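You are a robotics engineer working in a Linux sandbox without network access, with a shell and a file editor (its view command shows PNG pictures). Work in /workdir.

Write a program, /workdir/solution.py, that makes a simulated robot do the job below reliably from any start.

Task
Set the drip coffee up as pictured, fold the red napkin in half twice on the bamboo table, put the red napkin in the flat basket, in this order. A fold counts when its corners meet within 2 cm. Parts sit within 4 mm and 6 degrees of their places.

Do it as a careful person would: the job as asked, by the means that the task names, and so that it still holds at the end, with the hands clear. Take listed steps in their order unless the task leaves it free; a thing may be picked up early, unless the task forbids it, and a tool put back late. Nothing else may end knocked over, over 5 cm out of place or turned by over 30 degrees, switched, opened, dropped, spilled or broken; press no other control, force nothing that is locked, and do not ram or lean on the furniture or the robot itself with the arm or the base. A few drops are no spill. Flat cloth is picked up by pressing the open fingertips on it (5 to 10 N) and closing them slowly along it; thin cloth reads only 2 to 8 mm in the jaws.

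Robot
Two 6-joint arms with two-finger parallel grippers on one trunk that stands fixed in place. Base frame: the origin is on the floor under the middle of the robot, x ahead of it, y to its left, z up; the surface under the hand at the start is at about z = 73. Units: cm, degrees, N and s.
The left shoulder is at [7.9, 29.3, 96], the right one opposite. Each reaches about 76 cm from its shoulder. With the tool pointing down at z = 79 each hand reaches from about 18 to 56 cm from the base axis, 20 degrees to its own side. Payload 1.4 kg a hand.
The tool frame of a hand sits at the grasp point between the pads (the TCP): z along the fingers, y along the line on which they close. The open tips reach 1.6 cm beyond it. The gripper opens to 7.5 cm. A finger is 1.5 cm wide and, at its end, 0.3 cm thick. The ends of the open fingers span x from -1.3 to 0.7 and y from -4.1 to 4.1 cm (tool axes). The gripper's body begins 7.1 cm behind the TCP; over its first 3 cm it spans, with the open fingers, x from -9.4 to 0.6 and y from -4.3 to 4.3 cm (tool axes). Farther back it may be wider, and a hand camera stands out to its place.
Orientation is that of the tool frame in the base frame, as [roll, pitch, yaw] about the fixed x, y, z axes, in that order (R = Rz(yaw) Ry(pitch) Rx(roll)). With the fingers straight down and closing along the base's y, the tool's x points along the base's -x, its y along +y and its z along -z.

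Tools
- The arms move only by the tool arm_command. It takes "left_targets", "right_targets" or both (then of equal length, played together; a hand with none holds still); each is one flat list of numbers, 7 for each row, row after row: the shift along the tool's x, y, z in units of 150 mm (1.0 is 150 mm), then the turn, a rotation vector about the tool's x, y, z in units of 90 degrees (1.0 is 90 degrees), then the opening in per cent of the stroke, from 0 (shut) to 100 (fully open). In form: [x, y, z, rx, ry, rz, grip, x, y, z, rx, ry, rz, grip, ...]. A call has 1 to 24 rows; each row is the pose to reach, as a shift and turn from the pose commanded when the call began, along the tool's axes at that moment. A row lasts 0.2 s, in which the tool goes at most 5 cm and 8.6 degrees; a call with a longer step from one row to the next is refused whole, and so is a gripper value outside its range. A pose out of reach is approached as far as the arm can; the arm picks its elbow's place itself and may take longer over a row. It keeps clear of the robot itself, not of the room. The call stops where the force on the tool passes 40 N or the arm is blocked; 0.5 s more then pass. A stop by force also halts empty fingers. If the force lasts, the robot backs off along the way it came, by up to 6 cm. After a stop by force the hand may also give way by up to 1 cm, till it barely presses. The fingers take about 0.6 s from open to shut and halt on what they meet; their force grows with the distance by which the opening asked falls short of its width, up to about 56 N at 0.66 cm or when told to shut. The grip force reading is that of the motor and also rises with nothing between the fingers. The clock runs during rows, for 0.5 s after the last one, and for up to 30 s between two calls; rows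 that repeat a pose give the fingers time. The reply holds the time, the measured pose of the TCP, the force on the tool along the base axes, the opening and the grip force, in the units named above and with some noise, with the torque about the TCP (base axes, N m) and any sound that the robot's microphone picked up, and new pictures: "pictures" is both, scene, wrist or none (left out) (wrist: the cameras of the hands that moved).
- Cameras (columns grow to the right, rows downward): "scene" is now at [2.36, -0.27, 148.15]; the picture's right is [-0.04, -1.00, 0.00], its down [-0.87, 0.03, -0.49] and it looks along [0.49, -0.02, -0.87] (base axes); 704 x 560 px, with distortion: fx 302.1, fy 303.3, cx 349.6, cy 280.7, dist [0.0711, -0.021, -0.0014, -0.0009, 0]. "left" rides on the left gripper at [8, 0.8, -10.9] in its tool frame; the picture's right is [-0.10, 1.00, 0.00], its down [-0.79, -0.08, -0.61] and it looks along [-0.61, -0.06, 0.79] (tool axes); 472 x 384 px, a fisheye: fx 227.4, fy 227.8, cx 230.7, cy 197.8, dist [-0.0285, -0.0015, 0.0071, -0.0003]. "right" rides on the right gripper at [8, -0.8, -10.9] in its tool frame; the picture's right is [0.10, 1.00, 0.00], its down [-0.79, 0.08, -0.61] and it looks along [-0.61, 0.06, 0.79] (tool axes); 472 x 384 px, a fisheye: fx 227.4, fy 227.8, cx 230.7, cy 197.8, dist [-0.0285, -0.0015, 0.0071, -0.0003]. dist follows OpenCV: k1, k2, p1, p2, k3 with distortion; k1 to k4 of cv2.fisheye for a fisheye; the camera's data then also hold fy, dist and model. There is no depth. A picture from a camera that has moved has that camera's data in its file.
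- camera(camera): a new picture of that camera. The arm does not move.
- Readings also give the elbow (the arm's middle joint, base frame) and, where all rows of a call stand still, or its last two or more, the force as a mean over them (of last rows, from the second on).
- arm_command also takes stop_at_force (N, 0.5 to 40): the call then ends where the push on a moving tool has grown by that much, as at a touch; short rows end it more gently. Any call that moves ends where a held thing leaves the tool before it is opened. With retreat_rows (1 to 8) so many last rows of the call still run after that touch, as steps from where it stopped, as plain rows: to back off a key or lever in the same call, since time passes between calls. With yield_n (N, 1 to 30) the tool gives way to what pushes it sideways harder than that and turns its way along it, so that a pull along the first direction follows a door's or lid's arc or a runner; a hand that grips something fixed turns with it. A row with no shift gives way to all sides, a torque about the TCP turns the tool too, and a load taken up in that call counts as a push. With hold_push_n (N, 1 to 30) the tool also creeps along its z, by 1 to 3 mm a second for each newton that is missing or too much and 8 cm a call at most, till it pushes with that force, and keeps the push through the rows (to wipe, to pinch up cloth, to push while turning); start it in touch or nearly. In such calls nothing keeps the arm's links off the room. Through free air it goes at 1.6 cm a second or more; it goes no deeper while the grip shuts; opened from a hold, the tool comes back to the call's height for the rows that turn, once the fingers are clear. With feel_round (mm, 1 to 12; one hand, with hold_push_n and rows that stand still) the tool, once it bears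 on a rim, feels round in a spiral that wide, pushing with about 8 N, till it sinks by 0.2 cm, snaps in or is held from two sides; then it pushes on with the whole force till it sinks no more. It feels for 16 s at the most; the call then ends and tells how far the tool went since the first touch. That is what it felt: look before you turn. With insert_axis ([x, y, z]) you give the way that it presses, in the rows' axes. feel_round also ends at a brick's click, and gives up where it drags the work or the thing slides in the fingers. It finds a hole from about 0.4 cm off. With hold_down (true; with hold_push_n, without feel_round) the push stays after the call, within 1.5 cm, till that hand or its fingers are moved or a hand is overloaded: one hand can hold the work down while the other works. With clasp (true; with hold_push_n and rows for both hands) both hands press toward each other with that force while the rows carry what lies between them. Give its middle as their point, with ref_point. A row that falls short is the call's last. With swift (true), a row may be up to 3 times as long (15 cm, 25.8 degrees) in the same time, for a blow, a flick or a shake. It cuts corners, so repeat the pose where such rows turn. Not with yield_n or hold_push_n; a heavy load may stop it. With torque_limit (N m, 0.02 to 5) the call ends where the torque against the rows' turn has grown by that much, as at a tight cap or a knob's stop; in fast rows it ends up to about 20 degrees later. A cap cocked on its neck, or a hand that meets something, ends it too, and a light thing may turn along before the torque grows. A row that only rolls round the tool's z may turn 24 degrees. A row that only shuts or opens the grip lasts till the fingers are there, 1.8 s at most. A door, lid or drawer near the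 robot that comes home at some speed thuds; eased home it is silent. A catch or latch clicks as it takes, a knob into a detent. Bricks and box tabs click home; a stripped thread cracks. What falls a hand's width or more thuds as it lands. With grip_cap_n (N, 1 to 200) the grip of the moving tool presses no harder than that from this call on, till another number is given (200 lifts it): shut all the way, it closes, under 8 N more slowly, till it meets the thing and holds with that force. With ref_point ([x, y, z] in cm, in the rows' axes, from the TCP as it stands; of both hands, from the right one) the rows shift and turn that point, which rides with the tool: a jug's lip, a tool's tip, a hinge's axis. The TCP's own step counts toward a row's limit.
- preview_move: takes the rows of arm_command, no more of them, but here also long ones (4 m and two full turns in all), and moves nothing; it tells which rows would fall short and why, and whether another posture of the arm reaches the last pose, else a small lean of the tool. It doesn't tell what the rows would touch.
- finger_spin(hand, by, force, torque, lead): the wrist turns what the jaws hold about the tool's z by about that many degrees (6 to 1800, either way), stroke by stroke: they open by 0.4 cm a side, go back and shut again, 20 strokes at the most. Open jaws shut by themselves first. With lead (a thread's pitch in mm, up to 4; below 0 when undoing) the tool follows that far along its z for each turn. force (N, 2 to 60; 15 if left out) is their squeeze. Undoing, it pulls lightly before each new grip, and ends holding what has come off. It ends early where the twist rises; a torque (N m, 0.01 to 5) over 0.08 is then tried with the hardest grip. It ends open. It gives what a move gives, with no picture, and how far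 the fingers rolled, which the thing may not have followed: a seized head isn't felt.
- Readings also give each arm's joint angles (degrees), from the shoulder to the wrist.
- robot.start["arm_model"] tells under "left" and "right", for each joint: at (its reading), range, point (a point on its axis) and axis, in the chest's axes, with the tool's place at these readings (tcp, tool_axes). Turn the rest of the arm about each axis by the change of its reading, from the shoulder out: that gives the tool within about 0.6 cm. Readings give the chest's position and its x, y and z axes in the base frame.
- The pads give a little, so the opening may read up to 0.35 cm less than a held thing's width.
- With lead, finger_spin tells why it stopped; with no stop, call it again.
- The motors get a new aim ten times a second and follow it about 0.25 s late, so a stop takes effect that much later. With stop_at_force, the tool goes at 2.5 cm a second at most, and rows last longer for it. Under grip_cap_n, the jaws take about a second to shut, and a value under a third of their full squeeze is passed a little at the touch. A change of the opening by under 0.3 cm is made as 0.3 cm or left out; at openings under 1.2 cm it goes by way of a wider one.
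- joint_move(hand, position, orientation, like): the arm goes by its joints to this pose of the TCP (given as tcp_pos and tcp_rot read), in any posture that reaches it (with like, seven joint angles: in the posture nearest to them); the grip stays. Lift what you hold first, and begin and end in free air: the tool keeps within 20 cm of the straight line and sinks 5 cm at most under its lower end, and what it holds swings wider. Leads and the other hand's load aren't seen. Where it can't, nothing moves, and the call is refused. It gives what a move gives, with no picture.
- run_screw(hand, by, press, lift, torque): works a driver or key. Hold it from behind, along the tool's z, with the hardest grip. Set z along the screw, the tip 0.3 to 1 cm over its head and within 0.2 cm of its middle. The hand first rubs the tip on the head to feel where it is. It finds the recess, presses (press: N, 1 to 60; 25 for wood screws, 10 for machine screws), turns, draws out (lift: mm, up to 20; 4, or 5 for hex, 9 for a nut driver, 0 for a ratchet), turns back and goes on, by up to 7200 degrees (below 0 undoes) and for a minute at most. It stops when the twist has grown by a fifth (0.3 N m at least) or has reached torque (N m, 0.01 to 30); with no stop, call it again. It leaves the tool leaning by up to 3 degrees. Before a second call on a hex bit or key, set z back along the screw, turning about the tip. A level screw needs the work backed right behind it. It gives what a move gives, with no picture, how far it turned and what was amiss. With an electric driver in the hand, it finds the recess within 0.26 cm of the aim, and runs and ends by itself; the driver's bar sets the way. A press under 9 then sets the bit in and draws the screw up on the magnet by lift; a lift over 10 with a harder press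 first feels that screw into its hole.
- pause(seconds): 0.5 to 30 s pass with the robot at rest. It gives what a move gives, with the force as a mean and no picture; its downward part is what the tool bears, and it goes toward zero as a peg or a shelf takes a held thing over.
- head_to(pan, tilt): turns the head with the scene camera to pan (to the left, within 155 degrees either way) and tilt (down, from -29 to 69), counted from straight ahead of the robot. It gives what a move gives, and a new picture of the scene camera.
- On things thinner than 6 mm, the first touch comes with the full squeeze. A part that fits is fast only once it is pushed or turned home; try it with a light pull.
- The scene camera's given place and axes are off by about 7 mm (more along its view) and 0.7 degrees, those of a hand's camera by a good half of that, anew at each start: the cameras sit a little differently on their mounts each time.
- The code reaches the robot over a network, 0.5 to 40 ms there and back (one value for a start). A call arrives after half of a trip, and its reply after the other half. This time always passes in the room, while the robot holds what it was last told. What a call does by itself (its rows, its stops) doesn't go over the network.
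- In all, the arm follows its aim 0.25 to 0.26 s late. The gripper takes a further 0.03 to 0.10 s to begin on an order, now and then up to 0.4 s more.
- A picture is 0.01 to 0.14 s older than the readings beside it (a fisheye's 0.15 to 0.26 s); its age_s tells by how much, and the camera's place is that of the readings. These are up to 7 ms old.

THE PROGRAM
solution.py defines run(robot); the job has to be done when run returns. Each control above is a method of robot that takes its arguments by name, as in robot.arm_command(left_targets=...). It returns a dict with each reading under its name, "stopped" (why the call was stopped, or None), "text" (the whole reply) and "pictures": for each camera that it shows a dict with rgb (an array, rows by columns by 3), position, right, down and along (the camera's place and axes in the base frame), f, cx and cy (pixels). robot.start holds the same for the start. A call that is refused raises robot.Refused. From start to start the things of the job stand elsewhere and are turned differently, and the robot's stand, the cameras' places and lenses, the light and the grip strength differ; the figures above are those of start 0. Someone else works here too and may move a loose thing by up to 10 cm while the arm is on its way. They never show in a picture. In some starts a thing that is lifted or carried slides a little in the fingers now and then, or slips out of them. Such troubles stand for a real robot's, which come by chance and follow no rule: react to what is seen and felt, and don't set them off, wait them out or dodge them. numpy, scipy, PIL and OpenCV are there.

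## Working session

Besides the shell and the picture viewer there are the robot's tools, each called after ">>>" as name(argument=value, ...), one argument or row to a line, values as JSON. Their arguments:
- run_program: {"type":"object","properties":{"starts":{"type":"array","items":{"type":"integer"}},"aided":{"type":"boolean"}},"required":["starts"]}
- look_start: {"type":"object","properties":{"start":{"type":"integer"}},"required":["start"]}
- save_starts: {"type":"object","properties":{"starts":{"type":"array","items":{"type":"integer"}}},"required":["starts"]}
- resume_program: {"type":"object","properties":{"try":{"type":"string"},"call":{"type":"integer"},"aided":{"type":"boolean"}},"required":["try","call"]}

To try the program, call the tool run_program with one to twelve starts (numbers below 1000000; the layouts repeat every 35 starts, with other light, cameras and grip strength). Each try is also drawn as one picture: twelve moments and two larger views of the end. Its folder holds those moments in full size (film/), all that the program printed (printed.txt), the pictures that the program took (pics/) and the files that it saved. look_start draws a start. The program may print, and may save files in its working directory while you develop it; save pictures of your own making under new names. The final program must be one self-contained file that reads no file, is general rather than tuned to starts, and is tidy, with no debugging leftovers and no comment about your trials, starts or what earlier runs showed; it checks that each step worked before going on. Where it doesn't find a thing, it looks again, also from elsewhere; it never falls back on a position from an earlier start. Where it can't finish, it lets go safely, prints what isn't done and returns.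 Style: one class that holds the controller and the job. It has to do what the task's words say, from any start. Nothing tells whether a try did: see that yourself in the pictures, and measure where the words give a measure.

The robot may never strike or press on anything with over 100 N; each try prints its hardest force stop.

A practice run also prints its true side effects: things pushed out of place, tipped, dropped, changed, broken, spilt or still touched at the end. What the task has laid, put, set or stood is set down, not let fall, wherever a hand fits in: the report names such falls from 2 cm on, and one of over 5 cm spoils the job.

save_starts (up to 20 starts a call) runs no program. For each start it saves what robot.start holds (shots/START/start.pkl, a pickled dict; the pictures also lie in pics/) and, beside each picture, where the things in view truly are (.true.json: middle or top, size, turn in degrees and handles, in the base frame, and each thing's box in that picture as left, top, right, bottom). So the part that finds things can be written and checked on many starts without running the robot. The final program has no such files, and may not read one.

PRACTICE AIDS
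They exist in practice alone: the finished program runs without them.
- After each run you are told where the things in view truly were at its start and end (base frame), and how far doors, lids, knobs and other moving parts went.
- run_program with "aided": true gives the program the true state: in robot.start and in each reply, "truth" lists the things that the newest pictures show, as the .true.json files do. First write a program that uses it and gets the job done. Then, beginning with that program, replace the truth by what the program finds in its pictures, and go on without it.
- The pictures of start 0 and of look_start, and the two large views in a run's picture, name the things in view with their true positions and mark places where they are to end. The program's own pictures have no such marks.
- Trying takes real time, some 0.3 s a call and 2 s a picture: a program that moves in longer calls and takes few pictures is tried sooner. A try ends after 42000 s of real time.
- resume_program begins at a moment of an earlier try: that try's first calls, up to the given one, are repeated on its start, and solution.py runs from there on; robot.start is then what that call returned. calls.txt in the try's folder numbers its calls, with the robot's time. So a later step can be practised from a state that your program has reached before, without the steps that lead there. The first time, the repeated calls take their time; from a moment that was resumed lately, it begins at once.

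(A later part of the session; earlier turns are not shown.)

```bash
cd /workdir; cat src/60_coffee.py src/80_run.py
```

```text
    # ------------------------------------------------------------ the coffee

    def off_seat(self, name, aside=(0, 0, 0)):
        """A part's distance from its place, or from a spot aside of it, level and in height, and its tilt."""
        miss = invert(shift(*aside) @ seat(name, self.poses())) @ self.pose(name)
        return norm(miss[:2, 3]), miss[2, 3], np.degrees(np.arccos(min(miss[2, 2], 1)))

    def sunk(self, name):
        """Whether the press has dipped into the cup, where little of it shows."""
        if name != 'press' or 'phin' not in self.anchor:
            return False
        level, height, _ = self.off_seat(name)
        return level < 1.5 and height < STACKING[name][2] + 0.8

    def between_pads(self, hand, name, x):
        held = invert(self.tool(hand, x)) @ self.pose(name, x)
        return np.array([carry(held, [0, 0, GRIPS[name][1] + 1])[1] / 0.06, held[1, 2] / np.radians(0.7)])

    def holds(self, hand, name):
        return abs(self.reading[hand + '_finger_gap'] - GRIPS[name][0]) < 0.7

    def withdraw(self, hand, rise, **options):
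        """Draws a hand back from a thing: upward, and along the fingers where they lean."""
        start = self.tool(hand)
        back = -start[:3, 2] * [1, 1, 0]
        self.go(hand, shift(*(back * rise * 0.7)) @ shift(z=rise) @ start, speed=1.5, **options)

    def take(self, name, hand, yaw, lean):
        """Grips a part and lifts it a little."""
        def grip(rise=0.0):
            return shift(z=rise) @ grip_pose(name, self.pose(name)[:3, 3], yaw, lean)

        self.park('left' if hand == 'right' else 'right')
        above = HEIGHTS[name] - GRIPS[name][1] + 3
        planned = self.pose(name)[:3, 3]
        self.travel(hand, grip(above), gap=opening(name), look=True)
        if name in self.missed or norm(self.pose(name)[:3, 3] - planned) > 1.5:
            raise RuntimeError(f'the {name} has been moved')
        self.go(hand, grip(above), grip(0.3), speed=1.5, look=True)
        for _ in range(5):
            if name not in self.missed and (abs(grip() - self.tool(hand))[:3, 3] < [0.2, 0.2, 0.3]).all():
                break
            self.nudge(hand, grip(), look=True)
        if name in self.missed or norm((grip() - self.tool(hand))[:3, 3]) > 0.7:
            raise RuntimeError(f'the {name} is not between the fingers')
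        self.fingers(hand, GRIPS[name][0] + 0.5, 2, grip_cap_n=GRIP_FORCE)
        self.fingers(hand, 0, 1, grip_cap_n=GRIP_FORCE)
        if not self.holds(hand, name):
            raise RuntimeError(f'the fingers missed the {name}')
        self.forget(name, 1, [0.15, 0.15, 0.03, 1.5, 1.5, 0])
        self.learn(lambda x: self.between_pads(hand, name, x), hand, name)
        self.hand_over(name, hand)
        self.go(hand, shift(z=2) @ self.tool(hand), speed=1.0, look=True)

    def holding_at(self, hand, foot, yaw):
        """The hand's pose that has the held part upright at foot."""
        back = invert(self.load(hand)[1])
        return shift(*foot) @ turn(2, yaw + 90 - heading(back[:2, 1])) @ back

    def let_go(self, name, hand, rest):
        """Opens the fingers on a part that should come to rest at the given pose, and looks at it."""
        self.fingers(hand, GRIPS[name][0] + 0.5, 3)
        self.put(name, rest, [0.12, 0.12, 0.1, 1.5, 1.5, 0])
        self.missed.discard(name)
        self.fingers(hand, min(GRIPS[name][0] + 1.3, STROKE), 2, look=True)
        self.withdraw(hand, HEIGHTS[name] - GRIPS[name][1] + 2, look=True)

    def set_down(self, name, hand, yaw):
        """Brings the held part over its place, lowers it in and lets go.

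        The hand's camera tells least how far away the part is, so further tries aim a little nearer and farther.
        """
        depth, aside = STACKING[name][2], np.zeros(3)

        def over(rise):
            return self.holding_at(hand, seat(name, self.poses())[:3, 3] + aside + [0, 0, rise], yaw)

        def step(rise, wiggle=0.0):
            for support in supports(name):
                self.loosen(support, 0.02 + wiggle / 5, 0.15)
            self.nudge(hand, over(rise), wiggle, look=True)
            return self.off_seat(name, aside)[:2]

        self.travel(hand, over(depth + 2), supports(name), speed=2.0, look=True)
        if 'server' in self.missed:
            self.survey()
            self.travel(hand, over(depth + 2), supports(name), speed=2.0, look=True)
        for attempt, farther in enumerate((0, -0.2, 0.2, 0, -0.4, 0.4)):
            aside = farther * turn(2, yaw)[:3, 0]
            level, height, _ = self.off_seat(name, aside)
            for _ in range(7):
                if level < 0.1 and depth + 0.15 < height < depth + 1.0:
                    break
                level, height = step(max(depth + 0.6, height - 0.7))
            stalls = 0
            while height > (0.5 if name == 'press' else 0.15) and stalls < (1 if height < 0.3 else 3):
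                before = height
                level, height = step(max(height - 0.9, -0.2), (0.2 + 0.04 * attempt) * stalls)
                stalls += height > before - 0.12
            if height < max(0.35, depth / 4):
                break
            self.go(hand, shift(z=max(depth + 1 - height, 0.8)) @ self.tool(hand), speed=0.7, look=True)
        else:
            raise RuntimeError(f'the {name} does not go into its place')
        self.let_go(name, hand, seat(name, self.poses()))

    def put_back(self, hand):
        """Stands a held part on a free spot of the table."""
        name = self.load(hand)[0]
        yaw, foot = heading(-self.tool(hand)[:2, 0]), self.origin
        self.go(hand, shift(z=STACKING[name][2] + 1.5) @ self.tool(hand), speed=1.0)
        self.travel(hand, self.holding_at(hand, foot + [0, 0, 1.5], yaw), speed=2.0, look=True)
        for _ in range(5):
            if self.pose(name)[2, 3] > foot[2] + 0.15:
                self.nudge(hand, self.holding_at(hand, foot, yaw), look=True)
        self.let_go(name, hand, shift(*self.pose(name)[:2, 3], foot[2]))

    def place(self, name):
        merit, hand, lean, yaw_up, yaw_down = plan_part(name, self.poses())
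        if merit < 0:
            raise RuntimeError(f'there is no room to handle the {name}')
        self.origin = self.pose(name)[:3, 3]
        self.take(name, hand, yaw_up, lean)
        self.set_down(name, hand, yaw_down)
        level, height, tilt = self.off_seat(name)
        if level > 0.3 or abs(height) > 0.35 or tilt > 4 or name in self.missed:
            raise RuntimeError(f'the {name} does not sit in its place')
        self.placed.append(name)

    def recover(self):
        """Lets go safely, takes the hands away and looks at everything again."""
        for hand in SIDE:
            if self.load(hand):
                self.put_back(hand)
            elif self.gap[hand] == 0:
                self.fingers(hand, min(self.reading[hand + '_finger_gap'] + 1.5, STROKE))
        self.survey()

    def attempt(self, step, *arguments):
        """Does a step of the job, trying again after troubles."""
        for tries in range(6):
            try:
                if tries:
                    self.recover()
                return step(*arguments)
            except (RuntimeError, self.robot.Refused) as trouble:
                print(trouble)
                last = trouble
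        raise last

    def run(self):
        for hand in SIDE:
            self.see_fingers(hand, self.robot.start['pictures'][hand])
        self.attempt(self.survey)
        self.fixtures['card'] = shift(*self.pose('server')[:3, 3]) @ CARD
        for name in STACKING:
            self.attempt(self.place, name)
        for hand in SIDE:
            self.park(hand)


def run(robot):
    Job(robot).run()
```

```bash
cd /workdir; cat src/70_napkin.py
```

```text
    # ------------------------------------------------------------ the napkin

    def find_napkin(self, yaw=0):
        """Finds the napkin's corners and the table's edge in the last picture of the scene."""
        picture, eye = self.pictures['scene'], self.eye('scene')
        spots = cloth_spots(picture, eye)
        if len(spots) * PITCH ** 2 < 100:
            raise RuntimeError('not found: napkin')
        self.corners, frame = cloth_corners(spots, yaw)
        self.edge = table_edge(picture, eye, frame[1, 3])
        return spots

    def find_open_napkin(self):
        spots = self.find_napkin()
        for quarter in range(4):
            yaw = heading(self.corners[2:].sum(0) - self.corners[:2].sum(0)) + 90 * quarter
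            self.put('napkin', shift(*spots[:, :2].mean(0), TABLE) @ turn(2, yaw), [0.5, 0.5, 0.02, 0.1, 0.1, 2])
            if self.see('scene', 'napkin'):
                self.corners = np.roll(carry(self.pose('napkin'), CORNERS), quarter, 0)
                return
        del self.anchor['napkin']

    def spot_corner(self, hand, frame, side, within):
        """The shift that puts a frame on a corner in a hand's last picture, or None. The cloth lies toward x and side."""
        picture, eye = self.pictures[hand], self.eye(hand)
        spots = carry(invert(frame), cloth_spots(picture, eye))[:, :2] * [1, side]
        spots = spots[(abs(spots - 1.5) < within + 2).all(1)]
        if len(spots) < 40:
            return None
        corner = spots[np.argmin(spots.sum(1))]
        for axis in (0, 1):
            along = spots[abs(spots[:, 1 - axis] - corner[1 - axis] - 1.3) < 0.7]
            corner[axis] = np.quantile(along[:, axis], 0.02) if len(along) else corner[axis]
        found = frame @ shift(corner[0], side * corner[1])
        around = carry(invert(eye) @ found, [[x, side * y, 0] for x, y in itertools.product((-0.9, 0, 1), repeat=2)])
        if abs(corner).max() < within and sample(picture['clear'], project(picture, around)).min() > 0.9:
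            return (found - frame)[:3, 3]
        return None

    def track(self, frames, doubts, side):
        """Corrects the hands' frames on two corners; a corner not yet seen moves with the other."""
        steps = {hand: self.spot_corner(hand, frames[hand], side * SIDE[hand], doubt) for hand, doubt in doubts.items()}
        for (hand, step), other in zip(steps.items(), reversed(steps.values())):
            if step is not None:
                frames[hand], doubts[hand] = shift(*step) @ frames[hand], max(doubts[hand] / 2, 1.5)
            elif other is not None and doubts[hand] > 3:
                frames[hand] = shift(*other) @ frames[hand]
            else:
                doubts[hand] = min(1.5 * doubts[hand], 6)

    def lead(self, *aims, level=(), upright=10, **options):
        """Moves the hands' fingertips through spots, each hand tilted as its reach and the other hand ask."""
        ways = {hand: [] for hand in aims[0]}
        for aim in aims:
            tools, tilts = ease(aim, self.poses(), self.tilts, level, self.tools(), 0, upright)
            self.tilts.update(tilts)
            for hand, way in ways.items():
                way.append(self.reading_for(hand, tools[hand]))
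        if not self.glide(ways, **options):
            raise RuntimeError('the arms did not get to where they were sent')
        return tools

    def press(self, ways, gap, share, force):
        """Presses open fingers on the table and rolls each hand until both bear, the one toward its way the more."""
        rolls, steps = dict.fromkeys(ways, 0.0), dict.fromkeys(ways, 1.2)
        for tries in range(V['levels']):
            rows = {}
            for hand, roll in rolls.items():
                tips = shift(*carry(self.aim[hand], TIPS)) @ turn(2, heading(ways[hand]))
                rows[hand] = [(tips @ turn(1, roll) @ invert(tips) @ self.aim[hand], gap)] * (5 if tries else 10)
            self.play(rows, hold_push_n=force)
            for hand, before in rolls.items():
                miss = share - self.lever(hand, ways[hand]) / (gap / 2)
                steps[hand] *= 0.6 if miss * before < 0 else 1
                rolls[hand] = np.sign(miss) * steps[hand] * (abs(miss) > 0.5)
            self.levelled(ways, gap, rolls)
            if not any(rolls.values()):
                break
        for hand in (hand for hand, roll in rolls.items() if not roll):
            self.learn(lambda x: self.on_table(hand, ways[hand], x), hand)

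    def on_table(self, hand, way, x):
        """The misfit of a pressed hand whose finger toward way stands on the cloth, and the other on the table."""
        tool = self.tool(hand, x)
        roll = np.degrees(tool[2, 1]) * np.sign(tool[:3, 1] @ way)
        return np.array([(carry(tool, TIPS)[2] - TABLE - 0.05) / 0.25, (roll - 1.3) / 1.0])

    def lever(self, hand, way):
        """How far toward way from the middle of the fingertips the table bears on them."""
        push = np.array(self.reading[hand + '_force'])
        moment = 100 * np.array(self.reading[hand + '_moment']) - np.cross(self.tool(hand)[:3, :3] @ TIPS, push)
        return moment @ np.cross(way, [0, 0, 1]) / max(push[2], 3)

    def levelled(self, *args):
        pass

    def pinch(self, frames, doubts, facings, gap, deep, layers, upright=10):
        """Gathers cloth between the fingers and lifts it a little. Returns where the inner fingers hold it.

        Each hand has a frame with x into the cloth, and a spot deep in that frame.
        """
        def aim(hand):
            return carry(frames[hand], [deep[hand][0] - gap / 2, deep[hand][1], 0]), heading(frames[hand][:2, 0]) + 90 * facings[hand]

        def over(hand, z):
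            (spot, yaw), (swing, lean, _) = aim(hand), self.tilts[hand]
            back = z * np.tan(np.radians(lean)) + 0.012 * lean
            return tips_pose(spot + carry(turn(2, yaw + swing), [-back, 0, z]), yaw + swing, lean, -(1 + 0.8 * layers) * facings[hand])

        def tilt(guesses):
            self.tilts.update(ease({hand: aim(hand) for hand in frames}, self.poses(), guesses, frames, self.tools(), gap, upright)[1])

        height = 0.5 * layers - 0.3
        tilt(None)
        for hand in frames:
            self.travel(hand, over(hand, 9), gap=gap, look=True)
        for z in (height + 4, height + 1):
            self.track(frames, doubts, 1)
            tilt(self.tilts)
            self.glide({hand: [self.reading_for(hand, over(hand, z))] for hand in frames}, speed=2.0, look=True)
        self.anchor.pop('napkin', None)
        self.track(frames, doubts, 1)
        for hand, _ in itertools.product(frames, range(2)):
            if norm((over(hand, height + 0.7) - self.tool(hand))[:2, 3]) > 0.2:
                self.nudge(hand, over(hand, height + 0.7))
        held = {hand: deep[hand] + (carry(self.tool(hand), TIPS) - carry(over(hand, height + 0.7), TIPS)) @ frame[:3, :2]
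                for hand, frame in frames.items()}
        self.press({hand: frame[:3, 0] for hand, frame in frames.items()}, gap, V['share'], V['force'])
        self.pressed(frames, held, deep, V['force'])
        for _ in range(4):
            gaps = {hand: self.reading[hand + '_finger_gap'] for hand in frames}
            shares = [*np.linspace(0, 1, int(max(gaps.values()) / 0.35) + 2)[1:], 1, 1]
            if self.play({hand: [gathering(self.aim[hand], frames[hand][:3, 0], gaps[hand], share, V['thick'] * (layers - 1)) for share in shares]
                          for hand in frames}, look=True, hold_push_n=V['force']):
                break
        self.rise(frames, 3)
        if min(self.reading[hand + '_finger_gap'] for hand in frames) < 0.07:
            raise RuntimeError('the fingers did not catch the napkin')
        return held

    def pressed(self, frames, held, deep, force):
        self.play({hand: [(self.aim[hand], self.gap[hand])] for hand in frames}, look=True, hold_push_n=force)

    def near_corners(self):
        """A frame in the middle of the near side with x along the napkin, and like frames on that side's ends."""
        yaw = heading(self.corners[2:].sum(0) - self.corners[:2].sum(0))
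        return flat_frame(self.corners[:2].mean(0), yaw), {hand: flat_frame(corner, yaw) for hand, corner in zip(SIDE, self.corners)}

    def align(self, tools):
        for (hand, goal), _ in itertools.product(tools.items(), range(2)):
            if abs(goal - self.tool(hand))[:3, 3].max() > 0.25:
                self.nudge(hand, goal)

    def slacken(self, frames):
        """Shifts the hands' frames toward each other, by more than the taut cloth holds the hands back."""
        way = turn(2, heading((frames['left'] - frames['right'])[:2, 3]))[:3, 0]
        pull = np.mean([side * way @ (self.read(hand) - self.aim[hand])[:3, 3] for hand, side in SIDE.items()])
        for hand, side in SIDE.items():
            frames[hand] = shift(*side * way * (pull + V['slack']) * (pull > 0.15)) @ frames[hand]

    def open_toward(self, hands, way, opening):
        """Opens the fingers that lie toward a way, while the others stay."""
        self.play({hand: [(shift(*way * gap / 2) @ self.aim[hand], gap) for gap in [*np.linspace(0, opening, 5)[1:], opening]]
                   for hand in hands}, look=True)

    def stroke(self, hands, way, opening):
        """Presses shut fingers on the cloth and opens them: one stays, and the other strokes along way."""
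        self.play({hand: [(self.aim[hand], 0)] * 10 for hand in hands}, look=True, hold_push_n=V['force2'])
        gaps = [*np.arange(0.4, opening, 0.4), opening, opening]
        self.play({hand: [(shift(*way * gap / 2) @ self.aim[hand], gap) for gap in gaps] for hand in hands},
                  look=True, hold_push_n=V['force2'])
        self.rise(hands, 4, opening)

    def rise(self, hands, height, gap=0):
        self.glide({hand: [shift(z=height) @ self.aim[hand]] for hand in hands}, gap=gap, speed=1.5, look=True)
        for hand in hands:
            self.settle(hand)

    def smooth(self, hand, corner, facing):
        """Strokes a curled hem flat toward a corner, a frame with x into the cloth."""
        spot, yaw = carry(corner, [V['behind'], SIDE[hand] * -V['inset4'], 0]), heading(corner[:2, 0]) - 90 * facing
        opening = V['behind'] + V['past']
        swing, lean, _ = ease({hand: (spot - corner[:3, 0] * opening / 2, yaw)}, self.poses(), None, [hand], self.tools(), opening, V['lean4'])[1][hand]
        self.tilts[hand] = np.array([swing, lean, 0])
        poses = [tips_pose(spot + carry(turn(2, yaw + swing), [-z * np.tan(np.radians(lean)), 0, z]), yaw + swing, lean, -V['roll4'] * facing)
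                 for z in (6, 2.2)]
        self.go(hand, poses[0], gap=0, speed=2.0)
        self.go(hand, poses[1], speed=1.5, look=True)
        self.align({hand: poses[1]})
        self.stroke([hand], -corner[:3, 0], opening)

    def first_fold(self):
        """Lifts the napkin by its near corners, lays its lower half down and the upper half back on it."""
        def aims(frame, x, z):
            return line_aims(frame, x, z, width, facings)

        def over(x, z):
            return {hand: (carry(frame, [V['hold1'][hand == 'right'] + x, held[hand][1] + V['bias1'][hand == 'right'], z]), heading(site[:2, 0]) + 90) for hand, frame in ends.items()}

        self.survey()
        self.find_open_napkin()
        self.tilts = {}
        facings, site = {'left': 1, 'right': 1}, strip_site(self.poses(), self.edge, self.corners[:, 1].max())
        start, frames = self.near_corners()
        held = self.pinch(frames, dict.fromkeys(SIDE, 4), facings, V['gap1'],
                          {hand: (V['deep1'], SIDE[hand] * inset) for hand, inset in zip(SIDE, V['inset1'])}, 1)
        width, hang = norm(self.corners[0] - self.corners[1]) + held['left'][1] - held['right'][1], SQUARE - 2.6
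        self.lead(aims(start, 4, 6), aims(start, 7, 17), aims(start, 9, hang + 2), speed=2.0, look=True)
        self.lead(*(aims(blend(start @ shift(9), site @ shift(-2), share), 0, hang + 2) for share in (0.25, 0.5, 0.75, 1)), speed=2.0, look=True)
        self.lead(aims(site, 3.5, hang - 3), aims(site, 10, hang - 10), aims(site, 17, hang - 17), speed=1.5, look=True)
        ends = {hand: site @ shift(y=-SIDE[hand] * SQUARE / 2) for hand in SIDE}
        doubts = dict.fromkeys(SIDE, 6)
        for x, z in ((8, 8.5), (2, 5), (0, V['low1'])):
            self.track(ends, doubts, 1)
            self.lead(over(x, z), level=SIDE if z < 5 else (), speed=1.5, look=True)
        self.slacken(ends)
        self.align(self.lead(over(0, V['low1']), level=SIDE, speed=1.0))
        self.open_toward(SIDE, -site[:3, 0] * V['fore1'] + [0, 0, V['lift1']], V['open1'])
        self.retire(over(-1.5, 8))

    def second_fold(self):
        """Lifts the strip's near end over to its far end, and smooths the pinched hem down."""
        def over(x, z, hands=SIDE):
            return {hand: (carry(ends[hand], [held[hand][0] - x, -held[hand][1] + SIDE[hand] * V['out2'][hand == 'right'], z]),
                           heading(start[:2, 0]) + 90 * facings[hand]) for hand in hands}

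        self.survey()
        self.find_napkin()
        facings, held = {'left': -1, 'right': 1}, {}
        start, frames = self.near_corners()
        for hand, inset in zip(SIDE, V['inset2']):
            held |= self.pinch({hand: frames[hand]}, {hand: 5}, facings, V['gap2'], {hand: (V['deep2'], SIDE[hand] * inset)}, 2, V['up2'])
            if hand == 'left':
                spot = np.append(carry(self.tool(hand), TIPS)[:2], TABLE + V['wait2'])
                self.go(hand, tips_pose(spot, heading(start[:2, 0]) - 90, V['lean2']), speed=2.0)
        back = max(self.corners[2:, 0].mean() - max(V['far'], self.edge + 18), 0)
        ends = {hand: flat_frame(corner - back * start[:3, 0], heading(start[:2, 0]) + 180) for hand, corner in zip(SIDE, self.corners[:1:-1])}
        self.lead(over(-20.5, 6), over(-17.5, 10), over(-11, 11), speed=1.5, look=True)
        doubts = dict.fromkeys(SIDE, 7)
        for x, z in ((V['over2'] - 6, V['low2'] + 5), (V['over2'] - 2, V['low2'] + 2), (V['over2'], V['low2'])):
            self.track(ends, doubts, -1)
            self.lead(over(x, z), level=['left'], upright=V['up3'], speed=1.5, look=True)
        self.slacken(ends)
        for hands in V['order2']:
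            self.align(self.lead(over(V['over2'], V['low2'], hands), level=['left'], upright=V['up3'], speed=1.5, look=len(hands) == 1))
            self.open_toward(hands, start[:3, 0] * V['fore2'], V['open2'])
            if 'right' in hands:
                self.retire(over(0, V['low2'] + 4, ['right']))
        self.lead(over(0, V['low2'] + 4, ['left']), speed=2.0, look=True)
        for hand in V['smooth']:
            if hand == 'right':
                self.lead(over(-2, 8, [hand]))
            self.smooth(hand, ends[hand], facings[hand])
            self.retire(over(0, 7, [hand]))

    def retire(self, aims):
        """Takes hands up off the cloth, and then toward their own sides."""
        self.lead(aims, speed=2.0, look=True)
        self.lead({hand: (spot + [0.3 * (35 - spot[0]), -13 * SIDE[hand], 8], 0.6 * yaw) for hand, (spot, yaw) in aims.items()})

    def stow(self):
        """Draws the folded napkin by its corners over the table and the rim into the basket."""
        def aim(frame, z):
            return {'right': (carry(frame, [0, 0, z]), heading(frame[:2, 0]) - 90)}

        def in_basket(x):
            pose = self.pose('basket')
            return flat_frame(pose[:3, 3], (heading(pose[:2, 0]) + 45) % 90 + 45) @ shift(x, inset - 7.8)

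        self.survey()
        self.find_napkin(20)
        server = self.pose('server')[:3, 3]
        frames = {'right': flat_frame(self.corners[2], heading(self.corners[1] - self.corners[2]) - 90)}
        deep, inset = self.pinch(frames, {'right': 3}, {'right': -1}, V['gap3'], {'right': (V['deep3'], V['inset3'])}, 4)['right']
        start, end = frames['right'] @ shift(deep, inset), in_basket(deep - 8.6)
        gate = flat_frame([max(min(end[0, 3] - 2 * (7.8 - inset), server[0] - 17), self.edge + 8), server[1] - 6], 90)
        self.lead(aim(flat_frame([gate[0, 3], start[1, 3] - 8], 85), V['z3']), aim(gate, V['z3']), speed=V['speed3'], look=True)
        self.lead(aim(shift(0.45 * (gate - end)[0, 3]) @ in_basket(12), V['z4']), speed=V['speed3'], look=True)
        self.lead(aim(in_basket(deep - 7.6), V['z4']), speed=V['speed3'], look=True)
        end = in_basket(deep - 8.6)
        self.lead(aim(end, V['low3']), level=['right'], speed=1.0, look=True)
        self.open_toward(['right'], -end[:3, 0] * 0.6, 3.0)
        self.lead(aim(end, 9), speed=1.5, look=True)
```

```bash
cd /workdir; cat src/10_geom.py src/20_shapes.py src/35_search.py
```

```text
"""Sets up the drip coffee, folds the red napkin twice and lays it in the flat basket.

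The arms' readings are off by degrees, so one Kalman filter holds the errors of the arms and the
cameras together with the poses of the things. Each picture updates it by fitting the things' edges.
Units are cm and degrees; a pose is a 4 x 4 matrix.
"""
import contextlib
import itertools

import cv2
import numpy as np
from numpy.linalg import norm
from scipy.optimize import least_squares

TABLE = 73.0
SIDE = {'left': -1, 'right': 1}
JOINT_LOW = np.array([-148, -88, 14, -88, 2, -118])
JOINT_HIGH = np.array([173, 118, 175, 88, 178, 118])
STROKE = 7.5
TIP = 1.6


# ---------------------------------------------------------------- poses and the arm's kinematics

def turn(axis, angle):
    c, s = np.cos(np.radians(angle)), np.sin(np.radians(angle))
    i, j = (axis + 1) % 3, (axis + 2) % 3
    pose = np.eye(4)
    pose[i, i], pose[i, j], pose[j, i], pose[j, j] = c, -s, s, c
    return pose


def shift(x=0.0, y=0.0, z=0.0):
    pose = np.eye(4)
    pose[:3, 3] = x, y, z
    return pose


def invert(pose):
    back = np.eye(4)
    back[:3, :3] = pose[:3, :3].T
    back[:3, 3] = -pose[:3, 3] @ pose[:3, :3]
    return back


def carry(pose, points):
    return np.asarray(points) @ pose[:3, :3].T + pose[:3, 3]


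def twist(vector):
    """The pose for a shift and a rotation vector."""
    pose = shift(*vector[:3])
    pose[:3, :3] = cv2.Rodrigues(np.radians(np.asarray(vector[3:], float)))[0]
    return pose


def untwist(pose):
    axis = np.array([pose[2, 1] - pose[1, 2], pose[0, 2] - pose[2, 0], pose[1, 0] - pose[0, 1]]) / 2
    sine = max(norm(axis), 1e-12)
    angle = np.degrees(np.arctan2(sine, (np.trace(pose) - 2) / 2))
    return np.concatenate([pose[:3, 3], axis * angle / sine])


def blend(start, end, share):
    return start @ twist(untwist(invert(start) @ end) * share)


def heading(vector):
    return np.degrees(np.arctan2(vector[1], vector[0]))


def tool_pose(point, yaw, lean=0.0):
    """Fingers down, then leaning so that they point toward the heading yaw."""
    return shift(*point) @ turn(2, yaw) @ turn(1, 180 - lean)


FLANGE_TO_TOOL = shift(16.63, 0, -4.4) @ turn(1, 90)


def links(hand, q):
    """The poses of the arm's six joints and of the tool."""
    s = SIDE[hand]
    steps = [shift(6, -30 * s, 96) @ turn(2, s * q[0]), shift(2) @ turn(1, q[1]),
             shift(z=26.4) @ turn(1, q[2] - 90), shift(24.5, 0, 6) @ turn(1, q[3]),
             shift(7.4) @ turn(2, s * (90 - q[4])), turn(0, s * q[5]), FLANGE_TO_TOOL]
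    return list(itertools.accumulate(steps, np.matmul))


def joints(hand, pose):
    """The joint angles for a tool pose; out of reach, the elbow is straight."""
    s = SIDE[hand]
    wrist = shift(-6, 30 * s, -96) @ pose @ invert(FLANGE_TO_TOOL)
    swing = heading(wrist[:2, 3])
    wrist = turn(2, -swing) @ wrist
    yaw, pitch = np.degrees(np.arcsin(np.clip(wrist[1, 0], -1, 1))), heading([wrist[0, 0], -wrist[2, 0]])
    roll = heading((turn(2, -yaw) @ turn(1, -pitch) @ wrist)[1:3, 1])
    out, _, up = wrist[:3, 3] - [2, 0, 0] - 7.4 * turn(1, pitch)[:3, 0]
    upper, fore = 26.4, np.hypot(24.5, 6)
    bend = np.arccos(np.clip((out ** 2 + up ** 2 - upper ** 2 - fore ** 2) / (2 * upper * fore), -1, 1))
    shoulder = heading([up, out]) - heading([upper + fore * np.cos(bend), fore * np.sin(bend)])
    elbow = np.degrees(bend) + heading([24.5, 6])
    return np.array([s * swing, shoulder, elbow, pitch - shoulder - elbow + 90, 90 - s * yaw, s * roll])


# The robot keeps balls of these radii round its wrist, gripper, fingers and camera clear of itself.
GUARD = np.array([6.5, 8.5, 8.8, 7, 4.4])
# An arm's shape as balls: the link that each rides on, its place there and its radius.
ARM_BALLS = np.array([[1, 0, 0, 22, 6.5], [2, 2, 0, 5, 7.5], [2, 11, 0, 6, 5.5], [2, 19, 0, 6, 5.3], [3, 1, 0, 0.5, 5.2],
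                      [4, 0, 0, 6, 4.3], [4, 0, 0, 0, 4], [6, -4.4, 0, -15, 3.8], [6, -2, 0, -1.5, 2.2],
                      *([6, x, y, -7.5, 2.8] for x in (-2, -7) for y in (-3.5, 0, 3.5)),
                      [6, 9, 0, -12.4, 2.4], [6, 4, 0, -13, 1.5]])


def room_between(poses):
    """How far the two arms keep apart."""
    on, places, radii = ARM_BALLS[:, 0].astype(int), ARM_BALLS[:, 1:4], ARM_BALLS[:, 4]
    chains = (np.array(links(hand, joints(hand, poses[hand])))[on, :3] for hand in SIDE)
    left, right = (np.einsum('nij,nj->ni', chain[..., :3], places) + chain[..., 3] for chain in chains)
    return (norm(left[:, None] - right, axis=2) - radii[:, None] - radii).min()


def body_room(hand, q):
    """How far the wrist and the hand keep from the robot's own cross beam and shoulder post."""
    chain = links(hand, q)
    points = np.vstack([chain[3][:3, 3], chain[4][:3, 3], carry(chain[6], [[-4.4, 0, -9], [-2, 0, -3], [7, 0, -11]])])
    beam = norm(np.maximum(abs(points - [0, 0, 83.2]) - [15, 42.5, 0.45], 0), axis=1)
    post = np.hypot(norm(points[:, :2] - [6, -30 * SIDE[hand]], axis=1) - 4, np.maximum(abs(points[:, 2] - 92) - 7, 0))
    return (np.minimum(beam, post) - GUARD).min()


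def leeway(hand, pose):
    """Degrees to the nearest joint limit; the last of the elbow's stretch and the robot's body count as limits."""
    q = joints(hand, pose)
    return min((q - JOINT_LOW).min(), (JOINT_HIGH - q).min(), (q[2] - 26) / 2, 2 * body_room(hand, q) - 2)


def joint_loads(hand, q):
    """The torques (N m) of the arm's own weight."""
    chain = links(hand, q)
    spots = [link[:3, 3] for link in chain]
    masses = [(1, 1.5, (spots[1] + spots[2]) / 2), (2, 1.0, (spots[2] + spots[3]) / 2),
              (3, 0.5, (spots[3] + spots[4]) / 2), (5, 0.9, carry(chain[6], [-3, 0, -9]))]
    s = SIDE[hand]
    loads = []
    for i, (axis, sign) in enumerate([(2, s), (1, 1), (1, 1), (1, 1), (2, -s), (0, s)]):
        lever = sum(kg * (middle - spots[i]) for link, kg, middle in masses if link >= i)
        loads.append(sign * chain[i][:3, axis] @ np.cross(lever, [0, 0, -0.0981]))
    return np.array(loads)


def derive(function, x, used, step=0.01):
    """A function's value and its Jacobian, which is worked out in the used columns only."""
    value = function(x)
    slope = np.zeros((len(value), len(x)))
    for i in used:
        moved = x.copy()
        moved[i] += step
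        slope[:, i] = (function(moved) - value) / step
    return value, slope


# ---------------------------------------------------------------- what the things look like

# How an edge shows: its kind, the weights of brightness, blueness and redness, and its half width.
STEP, RIDGE, CONTRAST, LEANING = range(4)
DARK = (STEP, 1.0, 0, 0, 0.06)
STEEL = (LEANING, 0.5, -1.6, 0.6, 0.08)
GLASS = (STEP, 0, -2.5, 2.5, 0.1)
GLASS_RIM = (RIDGE, 0.3, 1.5, -1.5, 0.25)
GREEN = (LEANING, 0.5, -0.5, 3.0, 0.14)
GREEN_RIM = (RIDGE, 0.3, 0, -2.5, 0.28)
WHITE_RIM = (RIDGE, 0.8, 0.4, 0, 0.25)
SKYLINE = (CONTRAST, 0.8, 0.5, 0.5, 0.08)
GROOVE = (RIDGE, -2.5, 0, 0, 0.3)
WICKER = (STEP, 1.3, 0, 0, 0.15)
ANY = (CONTRAST, 0.8, 1.0, 1.0, 0.08)
PINK = (STEP, 0, -1.5, -1.05, 0.15)
# The slopes of the line of sight between which an edge shows, where they aren't the usual ones.
SLOPES = {GREEN_RIM: (0.2, 1), SKYLINE: (-0.05, 0.2)}

# The rings on the server, as x, y and inner radius in its own frame.
SEATS = {'tumbler': (-3.69, 0.0, 2.55), 'pot': (4.81, 3.6, 2.0), 'tea': (4.81, -3.6, 1.63)}
BOARD, RING_TOP, RING_WALL = 1.2, 1.9, 0.44

# Level edges: look, the half that shows (1 near, -1 far, 0 both), radius, height, and, where they
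# aren't zero, the middle and half the straight lengths. Each thing's origin is under its middle.
RINGS = {
    'server': [(DARK, 1, 2.03, 0.0, 0, 0, 6.43, 4.69), (DARK, -1, 2.05, 1.03, 0, 0, 6.4, 4.73)]
    + [(GROOVE, 1, r + RING_WALL, 1.44, x, y) for x, y, r in SEATS.values()]
    + [(GROOVE, -1, r, 1.54, x, y) for x, y, r in SEATS.values()],
    'basket': [(WICKER, 1, 1.7, 0.16, 0, 0, 8.23, 8.23), (WICKER, -1, 1.45, 2.15, 0, 0, 8.3, 8.3)],
    'phin': [(DARK, 0, 2.44, 6.05), (STEEL, 0, 3.68, 0.81)],
    'tea': [(WHITE_RIM, 0, 2.24, 4.13), (ANY, 1, 1.64, 0.05)],
    'pot': [(GREEN_RIM, 0, 1.94, 4.48), (SKYLINE, -1, 2.0, 4.6), (GREEN, 1, 1.8, -0.05)],
    'lid': [(STEEL, 0, 2.9, 0.73), (DARK, -1, 0.74, 2.91), (DARK, 1, 0.74, 1.65)],
    'press': [(STEEL, 0, 2.29, 0.27)],
    'tumbler': [(GLASS_RIM, 0, 2.64, 7.7), (GLASS, 0, 2.17, 0.73), (GLASS, 1, 2.46, 0.07)],
}
# Side walls: look, then radius and height at the bottom and at the top.
WALLS = {
    'phin': [(ANY, 2.72, 1.4, 2.72, 5.2)],
    'tea': [(ANY, 2.08, 2.2, 2.32, 3.7)],
    'pot': [(GREEN, 1.89, 0.5, 2.02, 4.0)],
    'lid': [(DARK, 0.74, 1.7, 0.74, 2.9)],
    'press': [(ANY, 0.61, 2.8, 0.61, 3.9)],
    'tumbler': [(GLASS, 2.52, 1.0, 2.78, 7.3)],
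}
# The open napkin's corners, counter-clockwise from the near left, and how far the hem after each bows out.
CORNERS = np.array([[-15.44, 15.12, 0.15], [-14.91, -15.12, 0.15], [15.45, -15.12, 0.15], [14.9, 15.12, 0.15]])
BOWS = [[-0.39, -0.83, -1.17, -1.25, -1.12, -1.0, -0.96, -1.0, -0.94, -0.69, -0.31],
        [-0.11, -0.21, -0.12, 0.11, 0.39, 0.61, 0.63, 0.46, 0.2, 0.1, 0.02],
        [-0.03, -0.07, -0.04, 0.2, 0.57, 0.75, 0.7, 0.42, 0.15, 0.06, 0.06],
        [-0.36, -0.68, -0.84, -0.82, -0.64, -0.54, -0.47, -0.5, -0.55, -0.44, -0.24]]
# Rings of known colour: radius, height, brightness, and blueness and redness beyond the table's.
COLOURS = {
    'server': [(2.0, 1.0, 0.4, -0.05, 0.15), (5.5, 1.0, 0.4, -0.03, 0.13)],
    'basket': [(3.0, 0.4, 0.72, -0.05, 0.02), (6.0, 0.4, 0.72, -0.05, 0.02)],
    'phin': [(0.7, 6.0, 0.19, 0.29, -0.06), (1.6, 6.0, 0.19, 0.29, -0.06)],
    'tea': [(0.9, 3.3, 0.73, -0.3, -0.03), (1.4, 3.3, 0.73, -0.22, -0.03)],
    'pot': [(0.8, 3.8, 1.13, 0.23, -0.12), (1.94, 4.4, 0.92, 0.19, -0.14)],
    'lid': [(0.1, 2.5, 0.25, 0.34, -0.13), (2.1, 0.9, 0.7, 0.32, -0.12)],
    'press': [(0.1, 2.0, 0.68, 0.3, -0.11), (1.5, 0.3, 0.7, 0.33, -0.13)],
    'tumbler': [(1.2, 0.8, 0.87, 0.11, -0.07), (1.5, 3.5, 0.9, 0.11, -0.08)],
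}
# The room that each part takes, as cylinders: radius, bottom and top.
BODIES = {
    'tumbler': [(2.8, 0, 7.8)],
    'phin': [(2.7, 0, 6.1), (3.7, 0.5, 0.8)],
    'press': [(2.25, 0, 0.2), (0.25, 0, 2.7), (0.6, 2.7, 4.0)],
    'lid': [(2.9, 0, 0.7), (1.8, 0, 1.2), (0.7, 0, 3.1)],
    'pot': [(2.08, 0, 4.6)],
    'tea': [(1.55, 0, 1.5), (2.05, 1.5, 3.0), (2.33, 3.0, 4.2)],
}
HEIGHTS = {name: max(top for _, _, top in body) for name, body in BODIES.items()}
# A finger's outer edge on the camera's side and its inner edge on the far side, from the pad outward.
FINGER_BACK = np.array([[0.49, 0.33, 1.27], [0.5, 0.5, 0.37], [0.51, 0.64, -0.63], [0.52, 0.91, -1.63],
                        [0.54, 1.34, -2.63], [0.55, 1.74, -3.63], [0.56, 2.15, -4.63]])
FINGER_FACE = np.array([[-0.46, -0.02, 1.37], [-1.59, 0.02, 0.47], [-2.68, 0.08, -0.73], [-3.66, 0.14, -1.93],
                        [-4.7, 0.2, -3.13]])


def table_tint(picture):
    planes = picture['planes'][picture['clear'] > 0]
    wood = planes[(planes[:, 0] > 0.8) & (planes[:, 1] < -0.15) & (planes[:, 1] > -0.5)]
    return np.median(wood, axis=0) * [0, 1, 1] if len(wood) > 500 else np.array([0, -0.33, 0.12])


def likeness(picture, pose, name, offsets):
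    """How well a thing's colours match, from 0 to 1, for each of many offsets in the camera's frame."""
    angles = np.arange(6) * np.pi / 3
    spots = np.array([[r * np.cos(a), r * np.sin(a), *rest] for r, *rest in COLOURS[name] for a in angles])
    seen = sample(picture['planes'], project(picture, carry(pose, spots[:, :3]) + offsets[:, None]))
    miss = (seen - picture['tint'] - spots[:, 3:]) / [0.17, 0.13 if name == 'tea' else 0.06, 0.04]
    return np.exp(-(miss ** 2).sum(-1) / 4).mean(1)


def search_table(picture, camera, name):
    """Likely poses of a thing that stands anywhere on the table, the best match first."""
    step = 0.4 if name in BODIES else 0.8
    yaws = {'server': range(0, 180, 9), 'basket': range(0, 90, 9)}.get(name, [0])
    tile = np.array(list(itertools.product(np.arange(-6, 6, step), np.arange(-6, 6, step), [0])))
    seen, finds = invert(camera), []
    for x, y in itertools.product(range(24, 80, 12), range(-60, 42, 12)):
        colour = likeness(picture, seen @ shift(x, y, TABLE), name, tile @ seen[:3, :3].T)
        grid, colour = tile[colour > 0.2], colour[colour > 0.2]
        for yaw in yaws if len(grid) else []:
            pose = shift(x, y, TABLE) @ turn(2, yaw)
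            edges = unhidden_edges(name, {name: pose}, camera[:3, 3])
            edges = edges if name in BODIES else edges[edges[:, 9] == STEP]
            score = colour * match(picture, seen @ pose, edges, grid @ seen[:3, :3].T, 3.5 * step)
            for _ in range(2):
                best = np.argmax(score)
                finds.append((score[best], shift(*grid[best]) @ pose))
                score[norm(grid - grid[best], axis=1) < 3] = -1
    poses = []
    for score, pose in sorted(finds, key=lambda find: -find[0])[:200]:
        if score > 0.05 and all(norm(pose[:3, 3] - other[:3, 3]) > 2.5 for other in poses):
            poses.append(pose)
    return poses[:4] + [pose @ turn(2, 180) for pose in poses[:4] if name == 'server']


def find_on_table(picture, camera, name):
    """The search's poses, fitted and scored, the best first."""
    def edges_at(pose):
        return unhidden_edges(name, {name: camera @ pose}, camera[:3, 3])

    finds, none = [], np.zeros((1, 3))
    for pose in search_table(picture, camera, name):
        pose = fit_edges(picture, invert(camera) @ pose, np.diag([0.4, 0.4, 0.05, 0.3, 0.3, 4]) ** 2, edges_at)[0]
        score = match(picture, pose, edges_at(pose), none) * likeness(picture, pose, name, none)
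        finds.append((score[0], camera @ pose))
    return sorted(finds, key=lambda find: -find[0])


# The spots of the table at which pictures are read for cloth and for the table's edge.
PITCH = 0.2
GRID = np.dstack(np.meshgrid(np.arange(12, 85, PITCH), np.arange(-68, 58, PITCH), TABLE + 0.2, indexing='ij'))


def from_above(picture, camera):
    """The picture's planes at the grid's spots, with colours beyond the table's, and where they can be seen."""
    pixels = project(picture, carry(invert(camera), GRID))
    return sample(picture['planes'], pixels) - picture['tint'], sample(picture['clear'], pixels) > 0.9


def cloth_spots(picture, camera):
    """The spots that the largest patch of red and white check covers."""
    planes, clear = from_above(picture, camera)
    light, blue, red = np.moveaxis(planes, 2, 0)
    pink = (blue + 0.7 * red > 0.135) & (light + 1.5 * red > 0.35) & clear
    check = cv2.blur((pink & (red > 0.08)).astype(np.float32), (11, 11)) > 0.2
    mask = pink & (cv2.dilate(check.astype(np.uint8), np.ones((13, 13), np.uint8)) > 0)
    count, labels = cv2.connectedComponents(mask.astype(np.uint8))
    return GRID[labels == 1 + np.argmax(np.bincount(labels[mask] - 1, minlength=1))] if count > 1 else GRID[:0, 0]


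def cloth_corners(spots, yaw):
    """The corners of a patch, counter-clockwise from the near left as seen along yaw, and its frame."""
    (x, y), _, angle = cv2.minAreaRect(spots[:, :2].astype(np.float32))
    frame = shift(x, y, TABLE) @ turn(2, yaw + (angle - yaw + 45) % 90 - 45)
    return spots[np.argmax(carry(invert(frame), spots)[:, :2] @ np.sign(CORNERS[:, :2]).T, axis=0)], frame


def table_edge(picture, camera, y):
    """How far ahead the table begins near y."""
    light = np.median(from_above(picture, camera)[0][:, abs(GRID[0, :, 1] - y) < 22, 0], axis=1)[:150]
    return GRID[3 + np.argmax((light[6:] - light[:-6]) * light[6:] ** 2), 0, 0]
```

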